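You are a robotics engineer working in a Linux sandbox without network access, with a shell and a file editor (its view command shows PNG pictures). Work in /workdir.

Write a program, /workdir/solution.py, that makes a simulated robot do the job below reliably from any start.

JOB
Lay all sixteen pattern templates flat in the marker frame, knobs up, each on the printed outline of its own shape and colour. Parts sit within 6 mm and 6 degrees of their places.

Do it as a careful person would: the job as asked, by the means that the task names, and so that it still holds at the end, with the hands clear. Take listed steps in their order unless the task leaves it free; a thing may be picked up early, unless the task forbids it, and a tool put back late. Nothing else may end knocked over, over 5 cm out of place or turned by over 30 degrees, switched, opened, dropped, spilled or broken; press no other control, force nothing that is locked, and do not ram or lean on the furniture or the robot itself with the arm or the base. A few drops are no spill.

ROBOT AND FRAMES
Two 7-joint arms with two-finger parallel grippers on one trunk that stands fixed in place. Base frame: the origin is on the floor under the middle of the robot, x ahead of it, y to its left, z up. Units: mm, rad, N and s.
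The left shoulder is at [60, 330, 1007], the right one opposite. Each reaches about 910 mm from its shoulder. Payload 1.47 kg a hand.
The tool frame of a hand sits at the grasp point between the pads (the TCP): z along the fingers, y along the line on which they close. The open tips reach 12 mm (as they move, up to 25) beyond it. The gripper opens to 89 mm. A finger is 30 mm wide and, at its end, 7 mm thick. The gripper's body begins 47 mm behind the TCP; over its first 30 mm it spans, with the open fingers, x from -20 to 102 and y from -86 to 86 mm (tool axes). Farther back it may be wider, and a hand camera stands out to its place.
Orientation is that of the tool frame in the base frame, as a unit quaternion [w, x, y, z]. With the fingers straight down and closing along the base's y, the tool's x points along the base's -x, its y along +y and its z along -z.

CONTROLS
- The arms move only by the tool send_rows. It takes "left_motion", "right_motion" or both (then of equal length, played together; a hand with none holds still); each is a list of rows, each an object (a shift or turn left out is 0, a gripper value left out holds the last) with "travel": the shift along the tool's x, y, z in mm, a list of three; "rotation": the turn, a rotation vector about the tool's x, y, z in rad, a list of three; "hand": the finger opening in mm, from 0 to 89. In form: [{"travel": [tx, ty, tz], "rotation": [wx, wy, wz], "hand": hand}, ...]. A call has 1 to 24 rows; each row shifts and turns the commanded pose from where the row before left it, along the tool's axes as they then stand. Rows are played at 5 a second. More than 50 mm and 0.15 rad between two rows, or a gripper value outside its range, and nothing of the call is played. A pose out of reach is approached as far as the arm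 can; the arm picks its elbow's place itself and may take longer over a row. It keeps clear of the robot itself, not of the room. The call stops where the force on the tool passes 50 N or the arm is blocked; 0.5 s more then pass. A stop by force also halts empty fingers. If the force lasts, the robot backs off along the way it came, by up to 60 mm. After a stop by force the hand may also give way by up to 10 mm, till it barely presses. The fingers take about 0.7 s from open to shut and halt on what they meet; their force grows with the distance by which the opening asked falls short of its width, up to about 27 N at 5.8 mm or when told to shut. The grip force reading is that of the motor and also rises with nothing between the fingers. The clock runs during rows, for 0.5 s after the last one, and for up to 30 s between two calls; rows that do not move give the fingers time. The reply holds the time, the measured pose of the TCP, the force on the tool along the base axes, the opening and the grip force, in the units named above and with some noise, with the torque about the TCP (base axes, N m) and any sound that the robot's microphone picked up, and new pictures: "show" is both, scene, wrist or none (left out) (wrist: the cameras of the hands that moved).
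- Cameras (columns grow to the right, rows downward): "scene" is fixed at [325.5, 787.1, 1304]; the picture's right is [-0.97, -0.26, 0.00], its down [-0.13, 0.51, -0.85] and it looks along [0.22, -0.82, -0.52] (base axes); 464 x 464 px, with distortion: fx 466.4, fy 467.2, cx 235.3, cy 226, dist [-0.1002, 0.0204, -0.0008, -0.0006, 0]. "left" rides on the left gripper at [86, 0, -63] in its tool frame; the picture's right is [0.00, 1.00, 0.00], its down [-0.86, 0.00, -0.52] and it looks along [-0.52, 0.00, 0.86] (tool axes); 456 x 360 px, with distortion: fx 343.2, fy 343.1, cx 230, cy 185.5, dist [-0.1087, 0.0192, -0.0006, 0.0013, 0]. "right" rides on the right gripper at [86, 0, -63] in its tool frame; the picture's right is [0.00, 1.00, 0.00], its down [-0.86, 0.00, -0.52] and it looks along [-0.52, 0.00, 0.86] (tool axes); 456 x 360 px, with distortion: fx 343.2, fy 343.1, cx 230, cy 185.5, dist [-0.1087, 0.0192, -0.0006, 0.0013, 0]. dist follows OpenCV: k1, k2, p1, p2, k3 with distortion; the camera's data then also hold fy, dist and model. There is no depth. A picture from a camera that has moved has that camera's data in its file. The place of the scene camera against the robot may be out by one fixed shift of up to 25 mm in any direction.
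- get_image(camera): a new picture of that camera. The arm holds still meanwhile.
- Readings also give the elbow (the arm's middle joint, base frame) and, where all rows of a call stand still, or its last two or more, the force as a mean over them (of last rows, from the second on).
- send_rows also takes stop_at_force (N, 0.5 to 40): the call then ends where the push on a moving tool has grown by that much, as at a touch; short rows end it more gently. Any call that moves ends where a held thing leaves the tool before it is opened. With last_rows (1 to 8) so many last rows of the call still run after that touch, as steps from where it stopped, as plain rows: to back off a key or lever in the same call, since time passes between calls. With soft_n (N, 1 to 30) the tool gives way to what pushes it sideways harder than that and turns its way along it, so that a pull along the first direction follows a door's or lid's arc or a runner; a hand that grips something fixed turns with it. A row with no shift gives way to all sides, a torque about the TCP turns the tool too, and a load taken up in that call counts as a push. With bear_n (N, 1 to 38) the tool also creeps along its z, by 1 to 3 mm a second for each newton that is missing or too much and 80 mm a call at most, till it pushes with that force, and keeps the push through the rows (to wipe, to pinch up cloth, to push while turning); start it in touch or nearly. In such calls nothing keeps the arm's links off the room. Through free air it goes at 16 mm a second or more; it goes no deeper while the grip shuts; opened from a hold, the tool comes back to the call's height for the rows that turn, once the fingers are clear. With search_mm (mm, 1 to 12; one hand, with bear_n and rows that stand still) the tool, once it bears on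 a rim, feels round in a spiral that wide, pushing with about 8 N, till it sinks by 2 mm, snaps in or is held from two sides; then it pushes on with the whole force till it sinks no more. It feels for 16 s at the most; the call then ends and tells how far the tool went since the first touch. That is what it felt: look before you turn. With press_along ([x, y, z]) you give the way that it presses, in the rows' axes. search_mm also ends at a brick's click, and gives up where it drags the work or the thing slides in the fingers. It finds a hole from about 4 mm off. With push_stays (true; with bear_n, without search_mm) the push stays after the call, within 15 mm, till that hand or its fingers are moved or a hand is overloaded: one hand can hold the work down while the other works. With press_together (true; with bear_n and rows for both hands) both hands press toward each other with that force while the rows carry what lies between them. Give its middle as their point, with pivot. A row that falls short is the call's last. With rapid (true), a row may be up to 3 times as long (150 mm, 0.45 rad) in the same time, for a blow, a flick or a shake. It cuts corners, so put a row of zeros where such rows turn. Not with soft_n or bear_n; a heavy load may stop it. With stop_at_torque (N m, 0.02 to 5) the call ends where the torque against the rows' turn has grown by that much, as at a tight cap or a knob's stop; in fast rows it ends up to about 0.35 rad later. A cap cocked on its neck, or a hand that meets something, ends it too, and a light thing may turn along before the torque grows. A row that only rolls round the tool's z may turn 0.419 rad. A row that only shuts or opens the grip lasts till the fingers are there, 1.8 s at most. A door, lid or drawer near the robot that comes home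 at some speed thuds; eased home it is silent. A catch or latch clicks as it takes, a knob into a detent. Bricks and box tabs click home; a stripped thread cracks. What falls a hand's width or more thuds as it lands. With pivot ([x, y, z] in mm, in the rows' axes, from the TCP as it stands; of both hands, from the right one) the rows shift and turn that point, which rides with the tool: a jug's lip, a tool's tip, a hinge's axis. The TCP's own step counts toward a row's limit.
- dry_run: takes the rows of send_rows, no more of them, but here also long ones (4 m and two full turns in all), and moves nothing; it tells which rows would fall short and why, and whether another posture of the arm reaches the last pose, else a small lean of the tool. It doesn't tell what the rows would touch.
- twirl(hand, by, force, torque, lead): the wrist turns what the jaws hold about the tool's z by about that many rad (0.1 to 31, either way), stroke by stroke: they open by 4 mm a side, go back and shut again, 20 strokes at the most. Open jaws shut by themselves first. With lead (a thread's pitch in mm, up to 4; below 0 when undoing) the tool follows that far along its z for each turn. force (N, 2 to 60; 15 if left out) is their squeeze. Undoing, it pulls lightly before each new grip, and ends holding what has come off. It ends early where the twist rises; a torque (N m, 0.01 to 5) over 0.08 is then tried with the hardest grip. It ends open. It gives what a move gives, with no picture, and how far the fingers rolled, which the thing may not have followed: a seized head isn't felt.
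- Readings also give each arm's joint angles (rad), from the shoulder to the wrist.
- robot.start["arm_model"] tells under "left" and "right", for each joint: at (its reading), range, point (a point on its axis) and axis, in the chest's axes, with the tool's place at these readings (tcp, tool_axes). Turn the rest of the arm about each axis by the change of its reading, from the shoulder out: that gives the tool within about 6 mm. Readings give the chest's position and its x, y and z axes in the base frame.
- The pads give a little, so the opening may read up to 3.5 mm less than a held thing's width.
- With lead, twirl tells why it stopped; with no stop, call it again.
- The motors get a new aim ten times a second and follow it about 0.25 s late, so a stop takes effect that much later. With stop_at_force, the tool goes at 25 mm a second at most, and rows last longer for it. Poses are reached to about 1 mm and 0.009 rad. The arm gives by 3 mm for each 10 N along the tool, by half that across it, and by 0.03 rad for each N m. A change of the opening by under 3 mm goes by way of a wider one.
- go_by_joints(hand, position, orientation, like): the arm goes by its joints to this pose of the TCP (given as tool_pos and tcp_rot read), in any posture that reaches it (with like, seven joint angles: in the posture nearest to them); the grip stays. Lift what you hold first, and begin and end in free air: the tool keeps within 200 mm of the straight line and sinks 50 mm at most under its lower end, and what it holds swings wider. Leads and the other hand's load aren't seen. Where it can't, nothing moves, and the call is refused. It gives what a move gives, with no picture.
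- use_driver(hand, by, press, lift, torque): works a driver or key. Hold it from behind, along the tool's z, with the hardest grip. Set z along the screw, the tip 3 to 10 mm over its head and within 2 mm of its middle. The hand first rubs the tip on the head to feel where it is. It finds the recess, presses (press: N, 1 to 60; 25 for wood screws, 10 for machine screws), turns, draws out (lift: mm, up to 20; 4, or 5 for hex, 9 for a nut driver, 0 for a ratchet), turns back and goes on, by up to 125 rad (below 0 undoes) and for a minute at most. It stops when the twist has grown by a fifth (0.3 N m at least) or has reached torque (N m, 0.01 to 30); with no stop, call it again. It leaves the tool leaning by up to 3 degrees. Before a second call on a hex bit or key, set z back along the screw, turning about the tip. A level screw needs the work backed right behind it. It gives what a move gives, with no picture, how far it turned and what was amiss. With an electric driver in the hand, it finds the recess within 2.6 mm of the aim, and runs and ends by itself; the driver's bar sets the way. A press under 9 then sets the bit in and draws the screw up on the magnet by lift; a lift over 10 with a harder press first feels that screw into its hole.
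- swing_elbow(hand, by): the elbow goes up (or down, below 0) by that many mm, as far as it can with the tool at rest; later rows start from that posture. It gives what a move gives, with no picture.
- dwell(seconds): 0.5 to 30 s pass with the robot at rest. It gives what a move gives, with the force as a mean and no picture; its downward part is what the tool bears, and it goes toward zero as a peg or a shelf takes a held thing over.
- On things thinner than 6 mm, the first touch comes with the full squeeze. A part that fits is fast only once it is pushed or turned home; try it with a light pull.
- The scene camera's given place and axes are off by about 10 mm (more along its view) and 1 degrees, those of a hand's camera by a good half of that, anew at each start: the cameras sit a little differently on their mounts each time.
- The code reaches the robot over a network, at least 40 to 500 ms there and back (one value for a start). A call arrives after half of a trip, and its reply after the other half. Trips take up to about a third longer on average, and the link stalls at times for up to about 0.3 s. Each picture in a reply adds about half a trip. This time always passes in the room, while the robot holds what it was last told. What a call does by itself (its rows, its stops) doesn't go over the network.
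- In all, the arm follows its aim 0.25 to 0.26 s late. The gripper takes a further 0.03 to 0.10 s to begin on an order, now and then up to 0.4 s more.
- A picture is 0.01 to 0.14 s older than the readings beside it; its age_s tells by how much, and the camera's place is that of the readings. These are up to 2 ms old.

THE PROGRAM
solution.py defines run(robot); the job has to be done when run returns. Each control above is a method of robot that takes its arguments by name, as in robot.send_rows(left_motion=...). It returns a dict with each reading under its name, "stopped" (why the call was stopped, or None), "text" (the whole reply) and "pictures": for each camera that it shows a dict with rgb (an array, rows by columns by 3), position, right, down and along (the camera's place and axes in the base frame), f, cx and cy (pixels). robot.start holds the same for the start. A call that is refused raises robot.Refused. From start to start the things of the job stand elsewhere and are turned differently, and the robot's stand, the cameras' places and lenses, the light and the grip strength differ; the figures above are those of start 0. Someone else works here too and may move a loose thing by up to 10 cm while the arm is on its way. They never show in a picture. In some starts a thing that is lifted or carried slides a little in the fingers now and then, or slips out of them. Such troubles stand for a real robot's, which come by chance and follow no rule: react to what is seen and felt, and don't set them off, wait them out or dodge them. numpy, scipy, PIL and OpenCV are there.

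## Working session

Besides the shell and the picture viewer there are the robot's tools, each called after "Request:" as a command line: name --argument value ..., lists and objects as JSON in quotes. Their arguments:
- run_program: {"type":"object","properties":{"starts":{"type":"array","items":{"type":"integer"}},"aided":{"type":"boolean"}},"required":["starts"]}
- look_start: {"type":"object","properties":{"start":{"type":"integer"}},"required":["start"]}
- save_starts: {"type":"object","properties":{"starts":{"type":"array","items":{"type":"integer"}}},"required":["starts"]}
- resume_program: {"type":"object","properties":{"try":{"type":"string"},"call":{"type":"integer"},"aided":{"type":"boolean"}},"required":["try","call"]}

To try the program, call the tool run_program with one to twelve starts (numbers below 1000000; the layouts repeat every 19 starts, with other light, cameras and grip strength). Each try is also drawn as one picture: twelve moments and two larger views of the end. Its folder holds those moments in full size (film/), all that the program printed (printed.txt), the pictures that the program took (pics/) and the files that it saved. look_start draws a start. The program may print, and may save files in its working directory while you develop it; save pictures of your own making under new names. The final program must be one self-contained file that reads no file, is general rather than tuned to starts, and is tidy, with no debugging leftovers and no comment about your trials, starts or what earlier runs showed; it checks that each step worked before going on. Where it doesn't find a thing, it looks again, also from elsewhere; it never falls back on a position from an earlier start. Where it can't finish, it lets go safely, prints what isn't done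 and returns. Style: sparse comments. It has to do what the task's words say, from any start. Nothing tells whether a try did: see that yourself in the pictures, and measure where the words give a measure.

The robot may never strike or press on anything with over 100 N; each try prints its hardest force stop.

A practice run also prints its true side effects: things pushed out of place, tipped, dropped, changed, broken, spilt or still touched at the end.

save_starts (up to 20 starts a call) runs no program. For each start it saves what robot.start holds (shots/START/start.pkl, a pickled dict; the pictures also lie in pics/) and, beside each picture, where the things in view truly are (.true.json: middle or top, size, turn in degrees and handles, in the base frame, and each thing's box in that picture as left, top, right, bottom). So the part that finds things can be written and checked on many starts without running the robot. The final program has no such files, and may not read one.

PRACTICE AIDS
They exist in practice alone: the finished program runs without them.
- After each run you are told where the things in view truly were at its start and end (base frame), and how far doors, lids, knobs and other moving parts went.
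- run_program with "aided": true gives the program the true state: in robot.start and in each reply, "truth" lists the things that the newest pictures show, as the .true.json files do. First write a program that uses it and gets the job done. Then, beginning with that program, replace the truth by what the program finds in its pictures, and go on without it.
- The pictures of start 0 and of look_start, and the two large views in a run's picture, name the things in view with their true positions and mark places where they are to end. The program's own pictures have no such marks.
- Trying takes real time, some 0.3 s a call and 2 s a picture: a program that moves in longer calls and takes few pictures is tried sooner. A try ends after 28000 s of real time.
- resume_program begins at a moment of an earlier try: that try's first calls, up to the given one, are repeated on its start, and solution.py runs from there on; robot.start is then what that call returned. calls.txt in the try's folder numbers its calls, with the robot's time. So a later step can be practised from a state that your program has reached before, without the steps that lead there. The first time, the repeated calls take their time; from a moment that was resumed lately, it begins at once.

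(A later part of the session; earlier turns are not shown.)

```bash
cd /workdir; wc -l src/*.py recorder.py; cat src/p1_geom.py src/p2_vision.py
```

```text
  225 src/p1_geom.py
  429 src/p2_vision.py
  135 src/p2b_detect.py
  265 src/p3_motion.py
  252 src/p4_survey.py
  166 src/p5_job.py
  332 src/p6_run.py
   49 recorder.py
 1853 total
"""Lays the sixteen pattern templates on their printed outlines in the marker frame."""
import cv2
import numpy as np
from scipy.ndimage import gaussian_filter1d
from scipy.optimize import least_squares
from scipy.spatial.transform import Rotation

UP = np.array([0.0, 0.0, 1.0])


# ---------------------------------------------------------------- poses

def pose(p=(0, 0, 0), rot=(0, 0, 0)):
    T = np.eye(4)
    T[:3, :3] = Rotation.from_rotvec(rot).as_matrix() if np.ndim(rot) == 1 else rot
    T[:3, 3] = p
    return T


def level(p, yaw):
    return pose(p, UP * yaw)


def inv(T):
    return pose(-T[:3, :3].T @ T[:3, 3], T[:3, :3].T)


def shifted(T, by):
    T = T.copy()
    T[..., :3, 3] += by
    return T


def apply(T, points):
    return points @ T[:3, :3].T + T[:3, 3]


def rotvec(R):
    return Rotation.from_matrix(R[..., :3, :3]).as_rotvec()


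def yaw_of(T):
    return np.arctan2(T[1, 0] - T[0, 1], T[0, 0] + T[1, 1])


def tilt_of(T):
    return np.arccos(np.clip(T[2, 2], -1, 1))


def wrap(angle):
    return (angle + np.pi) % (2 * np.pi) - np.pi


def unit(v):
    return v / np.maximum(np.linalg.norm(v, axis=-1, keepdims=True), 1e-9)


def raised(points, z):
    return np.concatenate([points, np.broadcast_to(z, points.shape[:-1])[..., None]], -1)


def tool_turn(azimuth, lean):
    """Fingers down, leaning toward the azimuth; with lean > 0 the camera is on the high side."""
    c, s = np.cos(lean), np.sin(lean)
    return level((0, 0, 0), azimuth)[:3, :3] @ np.array([[c, 0, s], [0, -1, 0], [s, 0, -c]])


# ---------------------------------------------------------------- the kit

PLATE, HEIGHT, KNOB = 5.0, 23.0, 7.0
BEVEL, CHAMFER = 0.17, 1.4
FRAME_INNER, FRAME_OUTER = np.array([150.5, 105.5]), np.array([162.5, 117.5])
FRAME_BASE, FRAME_RIM = 8.0, 5.0
BOARD_HALF, BOARD_THICK = np.array([170.0, 440.0]), 12.0


def rectangle(x0, y0, x1, y1):
    return np.array([(x0, y0), (x1, y0), (x1, y1), (x0, y1)], float)


def rounded(w, h, r):
    a = np.linspace(0, np.pi / 2, 6)
    right = np.stack([w - r + r * np.cos(a), h - r + r * np.sin(a)], 1)
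    return np.vstack([[(0, 0), (w, 0)], right, right[::-1] * (-1, 1) + (w, 0)])


def pointed(w, h, tip):
    return [(tip, 0), (w - tip, 0), (w, h / 2), (w - tip, h), (tip, h), (0, h / 2)]


def normals(outline):
    e = unit(np.roll(outline, -1, 0) - outline)
    return np.stack([e[:, 1], -e[:, 0]], 1)


def inset(outline, by):
    n = normals(outline)
    m = np.roll(n, 1, 0)
    return outline - by * (n + m) / (1 + (n * m).sum(1))[:, None]


def edge_points(outline, spacing, margin):
    points, outward = [], []
    for a, b, n in zip(outline, np.roll(outline, -1, 0), normals(outline)):
        length = np.linalg.norm(b - a)
        count = int((length - 2 * margin) / spacing) + 1
        for t in np.linspace(margin, length - margin, count) if count > 1 else [length / 2]:
            points.append(a + (b - a) * t / length)
            outward.append(n)
    return np.array(points), np.array(outward)


class Solid:
    """An upright convex prism at a pose."""

    def __init__(self, outline, low, high, T, colour=None):
        n = normals(outline)
        faces = np.vstack([raised(n, 0.0), UP, -UP])
        self.faces = faces @ T[:3, :3].T
        self.offsets = np.r_[(n * outline).sum(1), high, -low] + self.faces @ T[:3, 3]
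        self.corners = apply(T, np.vstack([raised(outline, low), raised(outline, high)]))
        self.low, self.high = self.corners.min(0), self.corners.max(0)
        self.colour = colour

    def distance(self, points):
        return (points @ self.faces.T - self.offsets).max(-1)

    def crossed(self, points, eye, margin, begin=0.0):
        depth = self.offsets + margin - points @ self.faces.T
        rate = (eye - points) @ self.faces.T
        t = depth / np.where(abs(rate) < 1e-9, 1e-9, rate)
        enter = np.where(rate < -1e-9, t, -np.inf).max(1)
        leave = np.where(rate < -1e-9, np.inf, t).min(1)
        return np.maximum(enter, begin) < np.minimum(leave, 1.0)


RING = np.stack([np.cos(np.arange(16) * np.pi / 8), np.sin(np.arange(16) * np.pi / 8)], 1)


class Shape:
    """A template's outline about its knob, which stands on the centroid."""

    def __init__(self, name, cell, symmetric=False):
        cell = np.array(cell, float)
        m = cv2.moments(cell.astype(np.float32))
        self.centroid = np.array([m["m10"], m["m01"]]) / m["m00"]
        self.name, self.colour, self.area = name, name.split()[0], m["m00"]
        self.outline = inset(cell, 0.5) - self.centroid
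        self.turns = (0.0, np.pi) if symmetric else (0.0,)
        self.points, self.outward = edge_points(self.outline, 3.0, 2.0)
        self.rim = np.vstack([self.outline, self.points])
        self.radius = np.linalg.norm(self.outline, axis=1).max()

    def solids(self, T):
        return [Solid(self.outline, 0, PLATE, T, self.colour), Solid(RING * KNOB, PLATE, HEIGHT, T)]


SHAPES = {s.name: s for s in [
    Shape("orange back", rounded(110, 90, 24)),
    Shape("orange front", rounded(110, 60, 24)),
    Shape("orange zip facing", rectangle(0, 0, 110, 30), True),
    Shape("orange band", pointed(110, 30, 11), True),
    Shape("orange gusset", [(0, 0), (60, 0), (40, 90), (0, 90)]),
    Shape("orange flap", [(0, 0), (100, 0), (84, 45), (16, 45)]),
    Shape("orange tab", [(0, 0), (36, 0), (36, 25.5), (26, 37.5), (10, 37.5), (0, 25.5)]),
    Shape("teal back", rounded(90, 72, 20)),
    Shape("teal front", rounded(90, 48, 20)),
    Shape("teal zip facing", rectangle(0, 0, 90, 26), True),
    Shape("teal band", pointed(90, 26, 11), True),
    Shape("teal gusset", [(0, 0), (38, 0), (26, 75), (0, 75)]),
    Shape("teal flap", [(0, 0), (90, 0), (76, 38), (14, 38)]),
]}


class Slot:
    """A printed outline in the frame's axes, and how far its template is packed toward the rim."""

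    def __init__(self, name, corner, degrees, pack):
        self.shape = SHAPES[name]
        self.T = level((*corner, 0), np.radians(degrees)) @ pose((*self.shape.centroid, 0))
        self.outline = apply(self.T, raised(self.shape.outline, 0.0))[:, :2]
        self.pack = np.array(pack, float)


# In laying order. Packing outward gathers the 1 mm gaps round the last piece of each column.
SLOTS = [
    Slot("orange back", (-40, 105), 180, (-1, 1)),
    Slot("orange band", (-150, -105), 0, (-1, -1)),
    Slot("orange zip facing", (-150, -75), 0, (-1, -2)),
    Slot("orange front", (-150, -45), 0, (-1, 0)),
    Slot("orange gusset", (150, 105), 180, (1, 1)),
    Slot("orange gusset", (50, 15), 0, (2, 1)),
    Slot("orange tab", (114, -105), 0, (1, -1)),
    Slot("orange tab", (150, -30), 180, (1, -1.5)),
    Slot("teal gusset", (114, -30), 180, (1.7, -1)),
    Slot("teal gusset", (50, -105), 0, (2, -1)),
    Slot("orange flap", (150, 15), 180, (1, 0)),
    Slot("teal zip facing", (-40, 79), 0, (0, 1)),
    Slot("teal band", (-40, -105), 0, (0, -1)),
    Slot("teal flap", (50, -41), 180, (0, -2)),
    Slot("teal back", (-40, 7), 0, (0, 2)),
    Slot("teal front", (50, 7), 180, (0, 0)),
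]


def rim_solids(T):
    (a, b), (c, d) = FRAME_INNER, FRAME_OUTER
    bars = [(-c, -d, -a, d), (a, -d, c, d), (-c, -d, c, -b), (-c, b, c, d)]
    return [Solid(rectangle(*bar), -FRAME_BASE, FRAME_RIM, T) for bar in bars]


# ---------------------------------------------------------------- the gripper

FINGERTIP = 25.3
CAMERA = pose((86, 0, -63), np.array([[0, -0.8556, -0.5176], [1, 0, 0], [0, -0.5176, 0.8556]]))


def finger_solids(tool, gap):
    solids = []
    for side in (1, -1):
        for x, thick, low, high in ((15, 7, -25, FINGERTIP), (15, 13, -25, 13), (14, 24, -50, -12)):
            y0, y1 = sorted((side * gap / 2, side * (gap / 2 + thick)))
            drop = (gap - 10) ** 2 / 470
            solids.append(Solid(rectangle(-x, y0, x, y1), low - drop, high - drop, tool))
    return solids


# ---------------------------------------------------------------- pictures

class View:
    """An undistorted hand-camera picture and the camera's pose."""

    PAD = 14

    def __init__(self, picture, tool, gap):
        self.tool, self.gap = tool, gap
        self.axes = Rotation.from_matrix(
            np.column_stack([picture["right"], picture["down"], picture["along"]])).as_matrix()
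        self.f = picture["f"]
        self.centre = np.array([picture["cx"], picture["cy"]]) + self.PAD
        lens = np.array([[self.f, 0, picture["cx"]], [0, picture.get("fy", self.f), picture["cy"]], [0, 0, 1]])
        ideal = np.array([[self.f, 0, self.centre[0]], [0, self.f, self.centre[1]], [0, 0, 1]])
        h, w = picture["rgb"].shape[:2]
        u, v = cv2.initUndistortRectifyMap(lens, np.array(picture.get("dist", np.zeros(5)), float), None, ideal,
                                           (w + 2 * self.PAD, h + 2 * self.PAD), cv2.CV_32FC1)
        self.raw = cv2.remap(picture["rgb"], u, v, cv2.INTER_CUBIC, borderMode=cv2.BORDER_REPLICATE)
        self.inside = ((u > 1) & (u < w - 2) & (v > 1) & (v < h - 2)).astype(np.uint8)
        self.inside[[0, -1]] = self.inside[:, [0, -1]] = 0
        self.calibrate(pose(CAMERA[:3, :3].T @ CAMERA[:3, 3]), np.ones(3))

    def calibrate(self, mount, gains):
        self.place(pose(self.tool[:3, 3], self.axes) @ mount)
        self.gains = gains.astype(np.float32)
        fingers = self.cover(finger_solids(self.tool, self.gap))
        self.clear = cv2.erode(self.inside & ~fingers, np.ones((7, 7), np.uint8)) > 0

    def place(self, T):
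        self.T, self.back, self.eye = T, inv(T), T[:3, 3]

    @property
    def rgb(self):
        return self.raw * self.gains

    def project(self, points):
        X = apply(self.back, points)
        return self.centre + self.f * X[..., :2] / np.maximum(X[..., 2:], 1.0)

    def rays(self, pixels):
        return raised((pixels - self.centre) / self.f, 1.0) @ self.T[:3, :3].T

    def on_plane(self, pixels, z):
        d = self.rays(pixels)
        return self.eye + d * ((z - self.eye[2]) / np.minimum(d[..., 2], -1e-3))[..., None]

    def scale(self, points):
        """Millimetres to a pixel at these points."""
        return np.median(np.linalg.norm(points - self.eye, axis=-1)) / self.f

    def sees(self, points):
        u, v = np.rint(self.project(points)).astype(int).T
        h, w = self.clear.shape
        return self.clear[np.clip(v, 0, h - 1), np.clip(u, 0, w - 1)]

    def cover(self, solids):
        mask = np.zeros(self.inside.shape, np.uint8)
        for solid in solids:
            pixels = np.clip(self.project(solid.corners), -2000, 2000)
            cv2.fillConvexPoly(mask, cv2.convexHull(np.rint(pixels * 8).astype(np.int32)), 1, shift=3)
        return mask

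    def sample(self, pixels):
        pixels = pixels.astype(np.float32)
        return cv2.remap(self.raw, pixels[..., 0], pixels[..., 1], cv2.INTER_LINEAR) * self.gains

    def visible(self, points, solids, margin, colour=None):
        """Points in sight; plates of the given colour spoil them from behind too."""
        ok = self.sees(points)
        for solid in solids:
            if ok.any():
                begin = -1.0 if colour and solid.colour == colour else 0.0
                ok[ok] = ~solid.crossed(points[ok], self.eye, margin, begin)
        return ok


def tint(rgb, colour):
    r, g, b = np.moveaxis(rgb, -1, 0)
    return (1.3 * r - 1.95 * g + 0.65 * b if colour == "orange" else b - r) / (r + g + b + 30)


def coloured(rgb):
    return np.maximum(tint(rgb, "orange"), tint(rgb, "teal")) > 0.05


def brightness(rgb):
    return np.log(rgb.max(-1) + 10)


def disc(radius):
    size = 2 * int(round(radius)) + 1
    return cv2.getStructuringElement(cv2.MORPH_ELLIPSE, (size, size))


def colour_mask(view, colour):
    rgb = cv2.GaussianBlur(view.rgb, (0, 0), 0.7)
    chroma = tint(rgb, colour) * (rgb.sum(-1) + 30)
    return (tint(rgb, colour) > 0.065) & (chroma > np.maximum(0.42 * cv2.dilate(chroma, disc(3)), 14)) & view.clear


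# ---------------------------------------------------------------- edge measurements

class Marks:
    """Points of a model, each with the picture line on which it was found."""

    def __init__(self, view, points=np.zeros((0, 3)), normal=np.zeros((0, 2)), pixel=np.zeros((0, 2)),
                 sigma=np.zeros(0), tried=0, reach=2):
        self.view, self.points, self.normal = view, points, normal
        self.pixel, self.sigma, self.tried = pixel, sigma, tried
        self.reach = np.full(len(points), reach)

    def residual(self, T):
        return ((self.view.project(apply(T, self.points)) - self.pixel) * self.normal).sum(1)

    def jacobian(self, T):
        C = self.view.back @ T
        X = apply(C, self.points)
        g = np.c_[self.normal, -(self.normal * X[:, :2]).sum(1) / X[:, 2]] * (self.view.f / X[:, 2:])
        g = g @ C[:3, :3]
        return np.hstack([g, np.cross(self.points, g)])


def picture_normals(view, T, points, along, outward):
    pixel = view.project(apply(T, points))
    t = unit(view.project(apply(T, points + 0.1 * along)) - pixel)
    n = np.stack([-t[:, 1], t[:, 0]], 1)
    out = view.project(apply(T, points + 0.1 * outward)) - pixel
    return pixel, n * np.where((n * out).sum(1) < 0, -1, 1)[:, None]


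def inner_share(colours, firmness):
    """How much of each profile's first colour its pixels hold; unless firm, a dark seam holds none."""
    light = (colours / 100) ** 2.2
    weight = np.sqrt(firmness * (light[:, [0, -1]] ** 2).sum(2).max(1) + 1e-12)
    light = np.concatenate([light, np.broadcast_to(weight[:, None, None], light.shape[:2] + (1,))], 2)
    inner, outer = light[:, 0], unit(light[:, -1])
    own = inner - outer * (inner * outer).sum(1)[:, None]
    return np.clip((light * own[:, None]).sum(2) / ((own ** 2).sum(1)[:, None] + 1e-12), 0, 1)


def find_steps(view, T, points, along, outward, sigma, feature, least, reach, firmness=100.0, width=0.0):
    """Finds where a feature falls by at least so much on the way out across each point's edge."""
    if not len(points):
        return Marks(view)
    reach = max(2, round(reach / view.scale(apply(T, points))))
    pixel, n = picture_normals(view, T, points, along, outward)
    side = np.stack([-n[:, 1], n[:, 0]], 1)[:, None] * 0.7

    def profile(t):
        line = pixel[:, None] + n[:, None] * t[..., None]
        return (view.sample(line - side) + view.sample(line + side)) / 2

    steps = 2 * reach + int(np.max(width))
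    t = np.arange(-steps - 5, steps + 6) / 2
    windows = np.lib.stride_tricks.sliding_window_view(feature(profile(t[None])), 11, axis=1)
    fall = windows @ np.array([1, 2, 3, 3, 2, 0, -2, -3, -3, -2, -1]) / 11
    t, width = t[5:-5], np.broadcast_to(width, len(points))
    off = abs(t) / (reach + width[:, None] / 2)
    best = (fall * np.exp(-0.3 * off ** 2) * (off < 1.01)).argmax(1)
    each = np.arange(len(best))
    ok = (fall[each, best] > least) & (abs(t[best]) < reach + width / 2 - 0.25)
    at, half = t[best], 2 + 0.6 * width
    for _ in range(2):
        colours = profile(at[:, None] + half[:, None] * np.linspace(-1, 1, 13))
        at = at + ((inner_share(colours, firmness).sum(1) - 0.5) / 6 - 1) * half
    ok &= (np.linalg.norm(colours[:, 0] - colours[:, -1], axis=1) > 12) & (abs(at - t[best]) < 1.8 + width)
    return Marks(view, points[ok], n[ok], (pixel + n * at[:, None])[ok], sigma[ok], len(points), reach)


def flat_directions(outward):
    return raised(np.stack([-outward[:, 1], outward[:, 0]], 1), 0.0), raised(outward, 0.0)


def plate_marks(view, T, shape, solids, reach):
    eye = apply(inv(T), view.eye)
    facing = ((eye[:2] - shape.points) * shape.outward).sum(1)
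    distance = np.linalg.norm(eye - raised(shape.points, 0.0), axis=1)
    # Depending on the light, a side face in view passes for the plate or for its shadow.
    width = np.maximum(facing, 0) * PLATE * view.f / distance ** 2
    points = raised(shape.points - BEVEL * shape.outward, np.where(facing > 0, PLATE / 2, PLATE * (eye[2] > 0)))
    ok = view.visible(apply(T, points), solids + shape.solids(T)[1:], 3 * distance.mean() / view.f, shape.colour)
    along, outward = flat_directions(shape.outward[ok])
    return find_steps(view, T, points[ok], along, outward, 0.35 + 0.4 * width[ok], lambda c: tint(c, shape.colour),
                      0.03, reach, FIRM, width[ok])


FIRM = 0.003
def knob_marks(view, T, solids, reach):
    eye = apply(inv(T), view.eye)
    facing = ((eye[:2] - RING * KNOB) * RING).sum(1) > 0
    points = raised(RING * KNOB, np.where(facing, PLATE, HEIGHT - CHAMFER))
    along, outward = flat_directions(RING)
    away = np.linalg.norm(eye[:2])
    if away > 0.25 * eye[2]:
        angles = np.arctan2(eye[1], eye[0]) + np.arccos(KNOB / away) * np.repeat([1, -1], 4)
        sides = np.stack([np.cos(angles), np.sin(angles)], 1)
        points = np.vstack([points, raised(sides * KNOB, np.tile(np.linspace(PLATE + 2, HEIGHT - 3, 4), 2))])
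        along, outward = np.vstack([along, np.tile(UP, (8, 1))]), np.vstack([outward, raised(sides, 0.0)])
    ok = view.visible(apply(T, points), solids, 1.0)
    return find_steps(view, T, points[ok], along[ok], outward[ok], np.full(ok.sum(), 0.6),
                      lambda c: -brightness(c), 0.22, reach)


def piece_marks(view, T, shape, solids, reach):
    if not view.sees(apply(T, raised(shape.rim, PLATE))).any():
        return [Marks(view), Marks(view)]
    solids = [s for s in solids if (s.low[:2] < T[:2, 3] + 130).all() and (s.high[:2] > T[:2, 3] - 130).all()]
    return [plate_marks(view, T, shape, solids, reach), knob_marks(view, T, solids, reach)]


class Print:
    """The dark lines printed on the frame's floor, as brightness profiles across them."""

    ACROSS = np.arange(-20, 21) * 0.15

    def __init__(self):
        sheet = np.full((2300, 3200), 190, np.uint8)
        points, outward = [], []
        for slot in SLOTS:
            for by, shade in ((0.0, 60), (0.8, 170)):
                cv2.fillPoly(sheet, [np.rint((inset(slot.outline, by) + (160, 115)) * 160).astype(np.int32)],
                             shade, shift=4)
            p, n = edge_points(inset(slot.outline, 0.4), 4.0, 3.0)
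            keep = (abs(p) < FRAME_INNER - 3.5).all(1)
            points.append(p[keep])
            outward.append(n[keep])
        self.points, self.outward = np.vstack(points), np.vstack(outward)
        grid = ((self.points[:, None] + self.outward[:, None] * self.ACROSS[:, None] + (160, 115)) * 10)
        grid = grid.astype(np.float32)
        self.profiles = cv2.remap(sheet, grid[..., 0], grid[..., 1], cv2.INTER_LINEAR).astype(float)
        self.trend = np.linalg.qr(np.stack([np.ones(41), self.ACROSS], 1))[0]

    def marks(self, view, T, solids, reach):
        points = raised(self.points, 0.0)
        ok = view.visible(apply(T, points), solids, 2.5)
        if not ok.any():
            return Marks(view)
        points, (along, outward) = points[ok], flat_directions(self.outward[ok])
        scale = view.scale(apply(T, points))
        reach = max(2.0, reach / scale)
        steps = int(reach * scale / 0.15) + 2
        line = points[:, None] + outward[:, None] * (np.arange(-20 - steps, 21 + steps) * 0.15)[:, None]
        seen = sum(view.sample(view.project(apply(T, line + along[:, None] * s))).mean(-1) for s in (-1.2, 0, 1.2))
        extra = max(reach / 4 - 0.5, 0.01) * scale
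        seen = gaussian_filter1d(seen, extra / 0.15, axis=1, mode="nearest")
        model = gaussian_filter1d(self.profiles[ok], np.hypot(0.85 * scale, extra) / 0.15, axis=1, mode="nearest")
        model = unit(model - model @ self.trend @ self.trend.T)
        windows = np.lib.stride_tricks.sliding_window_view(seen, 41, axis=1)
        windows = windows - windows @ self.trend @ self.trend.T
        match = np.einsum("nkt,nt->nk", windows, model) / (np.linalg.norm(windows, axis=2) + 3)
        best = match.argmax(1)
        k, i = np.clip(best, 1, 2 * steps - 1), np.arange(len(best))
        a, b, c = match[i, k - 1], match[i, k], match[i, k + 1]
        offset = (k - steps + 0.5 * (a - c) / np.minimum(a - 2 * b + c, -1e-9)) * 0.15
        good = (k == best) & (b > 0.75)
        _, n = picture_normals(view, T, points, along, outward)
        pixel = view.project(apply(T, points + outward * offset[:, None]))
        return Marks(view, points[good], n[good], pixel[good], np.full(good.sum(), 0.25), len(points), reach)


PRINT = Print()
RIM_POINTS, RIM_OUTWARD = edge_points(rectangle(*-FRAME_OUTER, *FRAME_OUTER), 6.0, 4.0)


def rim_marks(view, T, solids, reach):
    points = raised(RIM_POINTS, FRAME_RIM)
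    ok = ((apply(inv(T), view.eye)[:2] - RIM_POINTS) * RIM_OUTWARD).sum(1) < 0
    ok &= view.visible(apply(T, points), solids, 1.5)
    along, outward = flat_directions(RIM_OUTWARD[ok])
    return find_steps(view, T, points[ok], along, outward, np.full(ok.sum(), 0.8), brightness, 0.2, reach)


class Fit:
    """Moves a pose onto what is measured. The prior's spread is given along its own or other axes."""

    def __init__(self, T, measure, spread, reaches, prior=None, axes=np.eye(3)):
        prior = T if prior is None else prior
        weigh = np.kron(np.eye(2), axes.T) / np.array(spread, float)[:, None]
        stiff = weigh.T @ weigh
        for reach in reaches:
            marks = measure(T, reach)
            sigma = np.concatenate([m.sigma for m in marks])
            for width in np.concatenate([m.reach for m in marks]) / np.array([[1.5], [2.5], [4], [4]]):
                r = np.concatenate([m.residual(T) for m in marks])
                J = np.vstack([m.jacobian(T) for m in marks])
                w = 1 / sigma ** 2 / (1 + (r / np.maximum(width, 1.3 * sigma)) ** 2) ** 2
                off = inv(prior) @ T
                self.information = J.T @ (J * w[:, None]) + stiff
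                step = np.linalg.solve(self.information, -J.T @ (w * r) - stiff @ np.r_[off[:3, 3], rotvec(off)])
                T = T @ pose(step[:3], step[3:])
        self.T, self.marks = T, marks
        self.found, self.tried = self.count(marks)
        self.share = self.found / max(self.tried, 1)
        self.error = np.sqrt(np.diag(np.linalg.inv(self.information)))

    def count(self, marks):
        return (sum(int((abs(m.residual(self.T)) < 0.4 + 1.3 * m.sigma).sum()) for m in marks),
                sum(m.tried for m in marks))

    def share_in(self, view):
        found, tried = self.count([m for m in self.marks if m.view is view])
        return found / (tried + 1)


# ---------------------------------------------------------------- maps of the table

class Map:
    """Pictures laid on a level plane; rows run along x, columns along y."""

    def __init__(self, views, z, cell, low=(200, -760), high=(1020, 660)):
        self.low, self.cell = np.array(low, float), cell
        x, y = np.meshgrid(np.arange(low[0], high[0], cell), np.arange(low[1], high[1], cell), indexing="ij")
        points = raised(np.stack([x, y], -1), z)
        total, weight = np.zeros(x.shape + (3,), np.float32), np.zeros(x.shape, np.float32)
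        for view in views:
            steep = unit(view.eye - points)[..., 2]
            w = view.sees(points.reshape(-1, 3)).reshape(x.shape) * steep ** 12
            total += view.sample(view.project(points)) * w[..., None]
            weight += w
        self.known = weight > 1e-4
        self.rgb = total / np.maximum(weight, 1e-9)[..., None]

    def draw(self, polygons, yaw, half):
        size = 2 * int(half / self.cell) + 1
        image = np.zeros((size, size), np.float32)
        for outline, value in polygons:
            p = apply(level((0, 0, 0), yaw), raised(outline, 0.0))[:, 1::-1] / self.cell + size // 2
            cv2.fillPoly(image, [np.rint(p * 8).astype(np.int32)], float(value), shift=3)
        return image

    def match(self, layers, yaws, half):
        """Best score, place and turn for (picture, polygons) pairs, by their summed product."""
        best = (-np.inf, None, None)
        for yaw in yaws:
            score = sum(cv2.filter2D((picture * self.known).astype(np.float32), -1, self.draw(polygons, yaw, half),
                                     borderType=cv2.BORDER_CONSTANT) for picture, polygons in layers)
            at = np.unravel_index(score.argmax(), score.shape)
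            if score[at] > best[0]:
                best = (score[at], self.low + np.array(at) * self.cell, yaw)
        return best[0] * self.cell ** 2, best[1], best[2]


def greenness(rgb):
    r, g, b = np.moveaxis(rgb, -1, 0)
    return np.minimum(g - r, 1.3 * (g - b)) / (r + g + b + 20)


def mat_shade(views):
    """The colour of the dark grey mat, which fills much of any wide view."""
    pixels = np.vstack([v.raw[v.clear][::7] for v in views]).astype(float)
    total = pixels.sum(1)
    dull = pixels[(np.ptp(pixels, axis=1) < 0.07 * total + 3) & (total > 110) & (total < 330)]
    return np.median(dull, 0)


def spot_frame(chart, yaws):
    warm = chart.rgb @ (3.5, -2, -1.5) / (chart.rgb.sum(-1) + 20)
    lit = np.clip(brightness(chart.rgb) - np.log(95), -0.25, 0.25) * 4
    hue = np.clip((warm - 0.12) / 0.15, -1, 1) * (lit > 0)
    outer = rectangle(*-FRAME_OUTER, *FRAME_OUTER)
    cells = [(slot.outline, 1 if slot.shape.colour == "orange" else -1.5) for slot in SLOTS]
    return chart.match([(hue, cells), (lit, [(inset(outer, -15), -0.7), (outer, 0.35)])], yaws, 225)


def spot_wall(chart, beyond):
    """The line where the green table top ends at the light wall: x = a + b y."""
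    green = cv2.GaussianBlur(np.clip(greenness(chart.rgb), -0.02, 0.06), (0, 0), 0.8)
    plain = chart.known & ~coloured(chart.rgb)
    light = plain & (chart.rgb.mean(-1) > 90) & (green < 0.02)
    behind = np.roll(light, -12, 0) & np.roll(light, -22, 0)
    fall = (np.roll(green, 3, 0) - np.roll(green, -3, 0)) * (np.roll(plain, 3, 0) & np.roll(plain, -3, 0) & behind)
    fall[:int((beyond - chart.low[0]) / chart.cell)] = 0
    y = chart.low[1] + np.arange(fall.shape[1]) * chart.cell
    rows, columns = np.indices(fall.shape, np.float32)
    best = (-np.inf, None, None)
    for slope in np.linspace(-0.1, 0.1, 81):
        score = cv2.remap(fall, columns, rows + np.float32(slope * y / chart.cell), cv2.INTER_LINEAR).sum(1)
        if score.max() > best[0]:
            best = (score.max(), chart.low[0] + score.argmax() * chart.cell, slope)
    return best[0] * chart.cell, best[1], best[2]


def spot_board(chart, yaws):
    green = np.clip((greenness(chart.rgb) - 0.02) / 0.015, -1, 1)
    mat = np.where(green < 0, -green * (chart.rgb.max(-1) < 110), -green) * ~coloured(chart.rgb)
    outline = rectangle(*-BOARD_HALF, *BOARD_HALF)
    return chart.match([(mat, [(inset(outline, -20), -1), (outline, 1), (inset(outline, 20), 0)])], yaws, 480)


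# ---------------------------------------------------------------- the frame

def fit_frame(views, T, solids, spread, reaches, laid=()):
    """Fits the printed lines, the rim and the templates laid in it, given as (shape, pose in the frame)."""
    def measure(at, reach):
        own = [shape.solids(at @ place) for shape, place in laid]
        hiding = solids + rim_solids(at)
        marks = [PRINT.marks(view, at, hiding + sum(own, []), reach) for view in views]
        marks += [rim_marks(view, at, solids + sum(own, []), reach) for view in views]
        for i, (shape, place) in enumerate(laid):
            others = hiding + sum(own[:i] + own[i + 1:], [])
            for view in views:
                for m in piece_marks(view, at @ place, shape, others, reach):
                    m.points, m.sigma = apply(place, m.points), 2 * m.sigma
                    marks.append(m)
        return marks
    return Fit(T, measure, spread, reaches)


def fit_mounts(groups, frame):
    """The frame's pose and each camera's mount from fits of the frame in groups of pictures."""
    def unpack(x):
        return (level(frame[:3, 3] + x[:3], yaw_of(frame) + x[3] / 200),
                [pose(CAMERA[:3, :3].T @ CAMERA[:3, 3] + m[:3], m[3:] / 200) for m in x[4:].reshape(-1, 6)])

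    def residuals(x):
        T, mounts = unpack(x)
        parts = []
        for fits, mount in zip(groups, mounts):
            for fit in fits:
                lines = fit.marks[0]
                lines.view.place(pose(lines.view.tool[:3, 3], lines.view.axes) @ mount)
                parts.append(lines.residual(T))
        return np.concatenate(parts + [x[4:] / 10])

    result = least_squares(residuals, np.zeros(4 + 6 * len(groups)), loss="soft_l1", f_scale=0.5, diff_step=None)
    return (*unpack(result.x), np.percentile(abs(result.fun), 80))
```

```bash
cd /workdir; cat src/p6_run.py
```

```text
# ---------------------------------------------------------------- a template in the fingers

class Hold:
    """A template's pose in the tool, followed by comparing with the picture taken as it was gripped."""

    CELL, PATCH = 0.4, 10
    PLAN = raised(np.stack(np.meshgrid(*[np.arange(-125, 126) * CELL] * 2), -1), PLATE)

    def __init__(self, view, piece, solids):
        self.shape = piece.shape
        z = unit((inv(view.tool) @ piece.T)[:3, 2] * (1, 0, 1))
        y = unit(np.cross(z, view.tool[:3, :3].T @ piece.T[:3, 0]))
        knob = apply(inv(view.tool) @ piece.T, UP * 16) * (1, 0, 1)
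        self.T = pose(knob - 16 * z, np.column_stack([np.cross(y, z), y, z]))
        unsure = tilt_of(piece.T) > 1e-3
        fit = self.fit(view, lambda T, reach: piece_marks(view, T, self.shape, solids, reach),
                       (0.7, 0.25, 0.02 + 0.2 * unsure, 0.002, 0.001 + 0.01 * unsure, 0.02), (2.5, 1.2, 1.0))
        d = inv(view.tool @ self.T) @ fit.T
        log("   hold", fit.found, fit.tried, self.axes().T @ d[:3, 3], np.degrees(self.axes().T @ rotvec(d)))
        self.T = inv(view.tool) @ fit.T
        self.points = np.vstack([m.points for m in fit.marks] + [UP * 1e3])
        self.bias = np.concatenate([m.residual(fit.T) for m in fit.marks] + [[0.0]])
        self.plan = self.plate(view, fit.T)
        points = self.PLAN.reshape(-1, 3)
        plate, knob = self.shape.solids(fit.T)
        free = (plate.distance(apply(fit.T, points - UP)) < -0.9) & view.visible(apply(fit.T, points), [knob], 1.0)
        free = cv2.erode(free.reshape(self.plan.shape).astype(np.uint8), disc(1.4 * self.PATCH), borderValue=0)
        free &= cv2.cornerMinEigenVal(self.plan, 9) > 0.002
        letters = cv2.goodFeaturesToTrack(self.plan, 8, 0.1, self.PATCH, mask=free, blockSize=9)
        self.letters = [] if letters is None else letters[:, 0].astype(int)

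    def axes(self):
        closing = self.T[1, :3]
        return np.column_stack([np.cross(closing, UP), closing, UP])

    def fit(self, view, measure, spread, reaches):
        return Fit(view.tool @ self.T, measure, spread, reaches, axes=self.axes())

    def plate(self, view, T):
        return brightness(view.sample(view.project(apply(T, self.PLAN)))).astype(np.float32)

    def letter_marks(self, view, T, reach):
        h, far = self.PATCH, int(reach / self.CELL) + 2
        seen = np.pad(self.plate(view, T), far, "edge")
        points, found = [], []
        for u, v in self.letters:
            match = cv2.matchTemplate(seen[v - h:v + h + 2 * far + 1, u - h:u + h + 2 * far + 1],
                                      self.plan[v - h:v + h + 1, u - h:u + h + 1], cv2.TM_CCOEFF_NORMED)
            _, best, _, (i, j) = cv2.minMaxLoc(match)
            if best > 0.8 and 0 < min(i, j) and max(i, j) < 2 * far:
                a, c = match[(j, j - 1), (i - 1, i)], match[(j, j + 1), (i + 1, i)]
                shift = np.array([i, j]) - far + 0.5 * (a - c) / np.minimum(a - 2 * best + c, -1e-9)
                points += [self.PLAN[v, u]] * 2
                found += [self.PLAN[v, u] + raised(shift * self.CELL, 0.0)] * 2
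        count = len(points)
        return Marks(view, np.reshape(points, (-1, 3)), np.tile(np.eye(2), (count // 2, 1)),
                     view.project(apply(T, np.reshape(found, (-1, 3)))), np.full(count, 0.2),
                     2 * len(self.letters), far)

    def measure(self, view, solids, T, reach):
        marks = piece_marks(view, T, self.shape, solids, reach)
        for m in marks:
            apart = np.linalg.norm(m.points[:, None] - self.points, axis=2)
            known = apart.min(1) < 1.0
            m.pixel = m.pixel + m.normal * (self.bias[apart.argmin(1)] * known)[:, None]
            m.sigma = m.sigma * (2 - known)
        return marks + [self.letter_marks(view, T, reach)]

    def follow(self, view, solids):
        """Takes account of any slip; tells whether the picture shows the template in the fingers."""
        def measure(T, reach):
            return self.measure(view, solids, T, reach)

        still = self.fit(view, measure, (0.1, 0.1, 0.05, 0.001, 0.001, 0.002), (1.2, 0.7))
        slid = self.fit(view, measure, (3, 0.3, 3, 0.004, 0.05, 0.12), (8, 4, 2, 1, 0.7))
        for fit in (still, slid):
            d = inv(view.tool @ self.T) @ fit.T
            log("   grip", fit.found, fit.tried, len(self.letters), self.axes().T @ d[:3, 3], np.degrees(self.axes().T @ rotvec(d)))
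        fit = slid if slid.share > still.share + 0.1 else still
        if fit.share > 0.5 and fit.found >= 8:
            self.T = inv(view.tool) @ fit.T
        return fit.share > 0.5 and fit.found >= 8


# ---------------------------------------------------------------- the job

class Job:
    def __init__(self, robot):
        self.bench = Bench(robot)
        self.planner = Planner(self.bench)
        self.hold = None

    @property
    def held(self):
        return self.hold.T

    def follow_hand(self, arm, piece):
        piece.T = arm.tool @ self.held

    def load(self, piece):
        return apply(self.held, np.vstack([solid.corners for solid in piece.shape.solids(np.eye(4))]))

    def lift_height(self, tool, piece):
        return self.bench.room(piece).top + 9 - apply(tool, self.load(piece))[:, 2].min()

    def check_place(self, piece, view):
        """Measures a template from close by, together with the earlier pictures while they agree."""
        bench, solids = self.bench, self.bench.solids(piece)
        for views, spread in (([view] + piece.views[:3], (3, 3, 5, 0.1, 0.1, 0.1)), ([view], (6, 6, 1, 0.03, 0.03, 0.2))):
            fit = fit_piece(piece.shape, piece.T, views, solids, spread, (6, 3, 1.5, 0.8))
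            log("   place", fit.found, fit.tried, fit.share_in(view), (fit.T - piece.T)[:3, 3], np.degrees(tilt_of(fit.T)))
            if fit.share_in(view) > 0.65 and fit.share > 0.6:
                piece.T, piece.views = fit.T, views
                bench.settle(piece)
                return
        raise Retry("the template is not where it was")

    def pick(self, arm, piece, grip):
        bench = self.bench
        tool = piece.T @ grip
        if way_in_slack(bench.room(piece), tool[None], OPEN)[0] < -3:
            raise Retry("no room for the fingers")
        arm.move(backed(tool), backed(tool, 32))
        arm.trim(backed(tool, 32), 1.2)
        if not arm.feel(backed(tool, 6)) or not arm.feel(tool, step=2.0):
            log("   touched", (inv(tool) @ arm.tool)[:3, 3])
            if (inv(tool) @ arm.tool)[2, 3] < -4.5:
                raise Retry("the fingers met something above the template")
            arm.move(shifted(arm.aim, UP * 1.5))
        arm.grip(0, show="wrist")
        log("   gripped", arm.gap, (inv(tool) @ arm.tool)[:3, 3])
        if not arm.holds():
            raise Retry("the fingers missed the knob")
        self.hold = Hold(arm.view(), piece, bench.solids(piece))
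        piece.slot, piece.views = None, []
        up = shifted(arm.aim, UP * self.lift_height(arm.aim, piece))
        arm.move(shifted(arm.aim, (-1, 0, 8)), shifted(up, (-4, 0, 0)))

    def check_grip(self, arm, piece, view):
        """Measures how the template sits in the fingers."""
        if not arm.holds():
            raise Retry("the template left the fingers")
        if not self.hold.follow(view, [s for s in self.bench.solids(piece) if s.colour]):
            raise Retry("the template was not seen in the fingers")
        self.follow_hand(arm, piece)

    def bring(self, arm, piece, target):
        tool = target @ inv(self.held)
        hover = shifted(tool, UP * self.lift_height(tool, piece))
        arm.carry(hover, self.bench.room(piece), self.load(piece), tool)
        if not arm.holds():
            raise Retry("the template left the fingers")

    def release(self, arm, piece, gap):
        self.follow_hand(arm, piece)
        self.hold = None
        arm.grip(gap)
        tool = arm.aim
        arm.move(backed(tool, 12), backed(tool, 30), backed(tool))
        arm.send([arm.aim], OPEN, show="wrist")
        return arm.view()

    def insert(self, arm, piece, entry, rest):
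        """Lowers a template between its neighbours and packs it; tells whether it came down on the floor."""
        def tool(place, height):
            return shifted(self.bench.frame @ place, UP * height) @ inv(self.held)

        def report(name, place):
            d = inv(self.bench.frame @ place) @ arm.tool @ self.held
            log("   " + name, d[:3, 3], np.degrees(rotvec(d)), arm.force)

        if not arm.feel(tool(entry, 9)):
            report("blocked high", entry)
            return False
        arm.trim(tool(entry, 8.5))
        report("over", entry)
        if not arm.feel(tool(entry, 2), 2.0, 1.2):
            report("blocked", entry)
            return (arm.tool @ self.held)[2, 3] - self.bench.floor < 1.8
        arm.feel(tool(rest, 2), 2.0, 0.8)
        report("packed", rest)
        touched = not arm.feel(shifted(arm.aim, UP * -6), 3.0, 1.0)
        report("down", rest)
        return touched and (arm.tool @ self.held)[2, 3] - self.bench.floor < 1.8

    def lay(self, arm, piece, slot, turn):
        bench, turn = self.bench, level((0, 0, 0), turn)
        self.bring(arm, piece, bench.frame @ slot.T @ turn)
        for attempt in range(4):
            view = arm.look()
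            self.check_grip(arm, piece, view)
            if not bench.track_frame([view]):
                raise Retry("the frame is not where it was")
            entry, rest = (place @ turn for place in self.planner.berths(slot))
            entry = shifted(entry, (*self.planner.random.normal(0, 0.3 * attempt, 2), 0))
            tool = bench.frame @ entry @ inv(self.held)
            if way_in_slack(bench.room(piece), tool[None], LOOSE)[0] < -8:
                raise Retry("no room for the fingers in the frame")
            arm.move(shifted(tool, UP * (arm.aim[2, 3] - tool[2, 3])))
            if self.insert(arm, piece, entry, rest):
                break
            arm.move(shifted(arm.aim, UP * self.lift_height(arm.aim, piece)))
        else:
            raise Retry("the template did not go in")
        view = self.release(arm, piece, LOOSE)
        piece.T = level((*piece.T[:2, 3], bench.floor), yaw_of(piece.T))
        bench.track_frame([view])
        fit = fit_piece(piece.shape, piece.T, [view], bench.solids(piece), FLAT, (2.5, 1.2, 0.7))
        log("   lies", fit.found, fit.tried, (inv(bench.frame @ rest) @ fit.T)[:3, 3], np.degrees(yaw_of(inv(bench.frame @ rest) @ fit.T)))
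        piece.T, piece.views = fit.T, [view]
        piece.slot = bench.slot_of(piece)
        if fit.share < 0.55 or piece.slot is not slot:
            raise Retry("the template does not lie on its outline")
        for other in bench.laid():
            if other is not piece and np.linalg.norm((other.T - piece.T)[:2, 3]) < 110:
                fit = fit_piece(other.shape, other.T, [view], bench.solids(other), np.multiply(FLAT, 0.2), (1.5, 0.7))
                other.T = fit.T if fit.share > 0.6 else other.T

    def set_down(self, arm, piece, rest):
        """Sets a template down at a free place; tells whether it did."""
        grip = inv(self.held)
        lean = np.arctan2(grip[2, 0], -grip[2, 2])
        target = rest @ pose(rot=grip[:3, 1] * (np.clip(lean, *LEANS[RESTING[[0, -1]]]) - lean))
        target[2, 3] += rest[2, 3] - apply(target, raised(piece.shape.outline, 0.0))[:, 2].min()
        self.bring(arm, piece, target)
        tool = target @ grip
        if arm.feel(shifted(tool, UP * 5)):
            arm.feel(shifted(tool, UP * -8), 3.0, 1.5)
        log("   set down", (arm.tool - tool)[:3, 3])
        if arm.tool[2, 3] > tool[2, 3] + 9:
            arm.move(shifted(arm.aim, UP * self.lift_height(arm.aim, piece)))
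            return False
        view = self.release(arm, piece, OPEN)
        piece.T = level((*piece.T[:2, 3], rest[2, 3]), yaw_of(piece.T))
        self.check_place(piece, view)
        return True

    def put_aside(self, arm, piece):
        """Frees the hand: at a free place if one can be reached, else gently where it is."""
        bench = self.bench
        try:
            arm.move(shifted(arm.aim, UP * max(0, self.lift_height(arm.aim, piece))))
            for rest in self.planner.ways_to_rest(arm, piece, self.held)[:3]:
                if self.set_down(arm, piece, rest):
                    return
        except Retry as trouble:
            log("  while putting aside:", trouble)
        if self.hold and arm.holds():
            arm.feel(shifted(arm.aim, UP * (bench.table + 20 - arm.aim[2, 3])), step=3.0)
            self.release(arm, piece, OPEN)

    def recover(self, arm, piece):
        """After a step that failed: frees the hand, draws it back and looks again."""
        bench = self.bench
        if self.hold and arm.holds():
            self.put_aside(arm, piece)
        if self.hold:
            self.follow_hand(arm, piece)
            self.hold = None
        arm.grip(OPEN)
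        if arm.tool[2, 3] < bench.floor + 70:
            arm.move(backed(arm.aim, 15), backed(arm.aim, 55))
        log("  looking round", piece.T[:3, 3])
        bench.update(bench.look_round(piece.T[:3, 3]))

    def make(self, move):
        arm, piece = move.arm, move.piece
        log(piece.shape.name, arm.name, "slot", SLOTS.index(move.slot) if move.slot else move.rest[:3, 3], "lean", np.degrees(np.arcsin(move.grip[2, 0])), "cost", move.cost)
        try:
            self.check_place(piece, self.bench.take(arm, backed(piece.T @ move.grip)))
            if piece.slot:
                return
            self.pick(arm, piece, move.grip)
            if move.slot:
                self.lay(arm, piece, move.slot, move.turn)
            else:
                piece.failures += 0.5
                if not self.set_down(arm, piece, move.rest):
                    raise Retry("the resting place is taken")
        except Retry as trouble:
            log("  TROUBLE:", trouble)
            piece.failures += 1
            self.recover(arm, piece)

    def open_slots(self):
        return [slot for slot in SLOTS if all(piece.slot is not slot for piece in self.bench.pieces)]

    def work(self):
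        bench, sweeps = self.bench, 0
        bench.survey()
        for _ in range(90):
            try:
                if not self.open_slots():
                    bench.update(bench.look_at_frame())
                    if not self.open_slots():
                        return
                move = self.planner.next_move(patient=sweeps < 2)
                if move:
                    self.make(move)
                elif sweeps < 5:
                    sweeps += 1
                    log("SWEEP")
                    bench.update(bench.sweep(50.0 * (sweeps % 3 - 1)) + bench.look_at_frame())
                else:
                    raise GiveUp("no template for them was found within reach")
            except Retry as trouble:
                log("  TROUBLE outside a move:", trouble)
        raise GiveUp("too many steps failed")

    def stand_clear(self):
        for arm in self.bench.arms:
            try:
                if self.hold and arm.holds():
                    arm.feel(shifted(arm.aim, UP * (self.bench.table + 20 - arm.aim[2, 3])), step=3.0)
                    arm.grip(OPEN)
                    arm.move(backed(arm.aim))
                if np.linalg.norm(arm.aim[:3, 3] - arm.home[:3, 3]) > 30:
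                    arm.travel(arm.home, self.bench.room())
            except Retry as trouble:
                print(f"The {arm.name} arm did not get back to its side: {trouble}.")


def run(robot):
    job = Job(robot)
    try:
        job.work()
        print("All sixteen templates lie flat on their outlines.")
    except (GiveUp, Retry, robot.Refused) as trouble:
        print("Not laid:", ", ".join(slot.shape.name for slot in job.open_slots()), f"({trouble}).")
    job.stand_clear()
```

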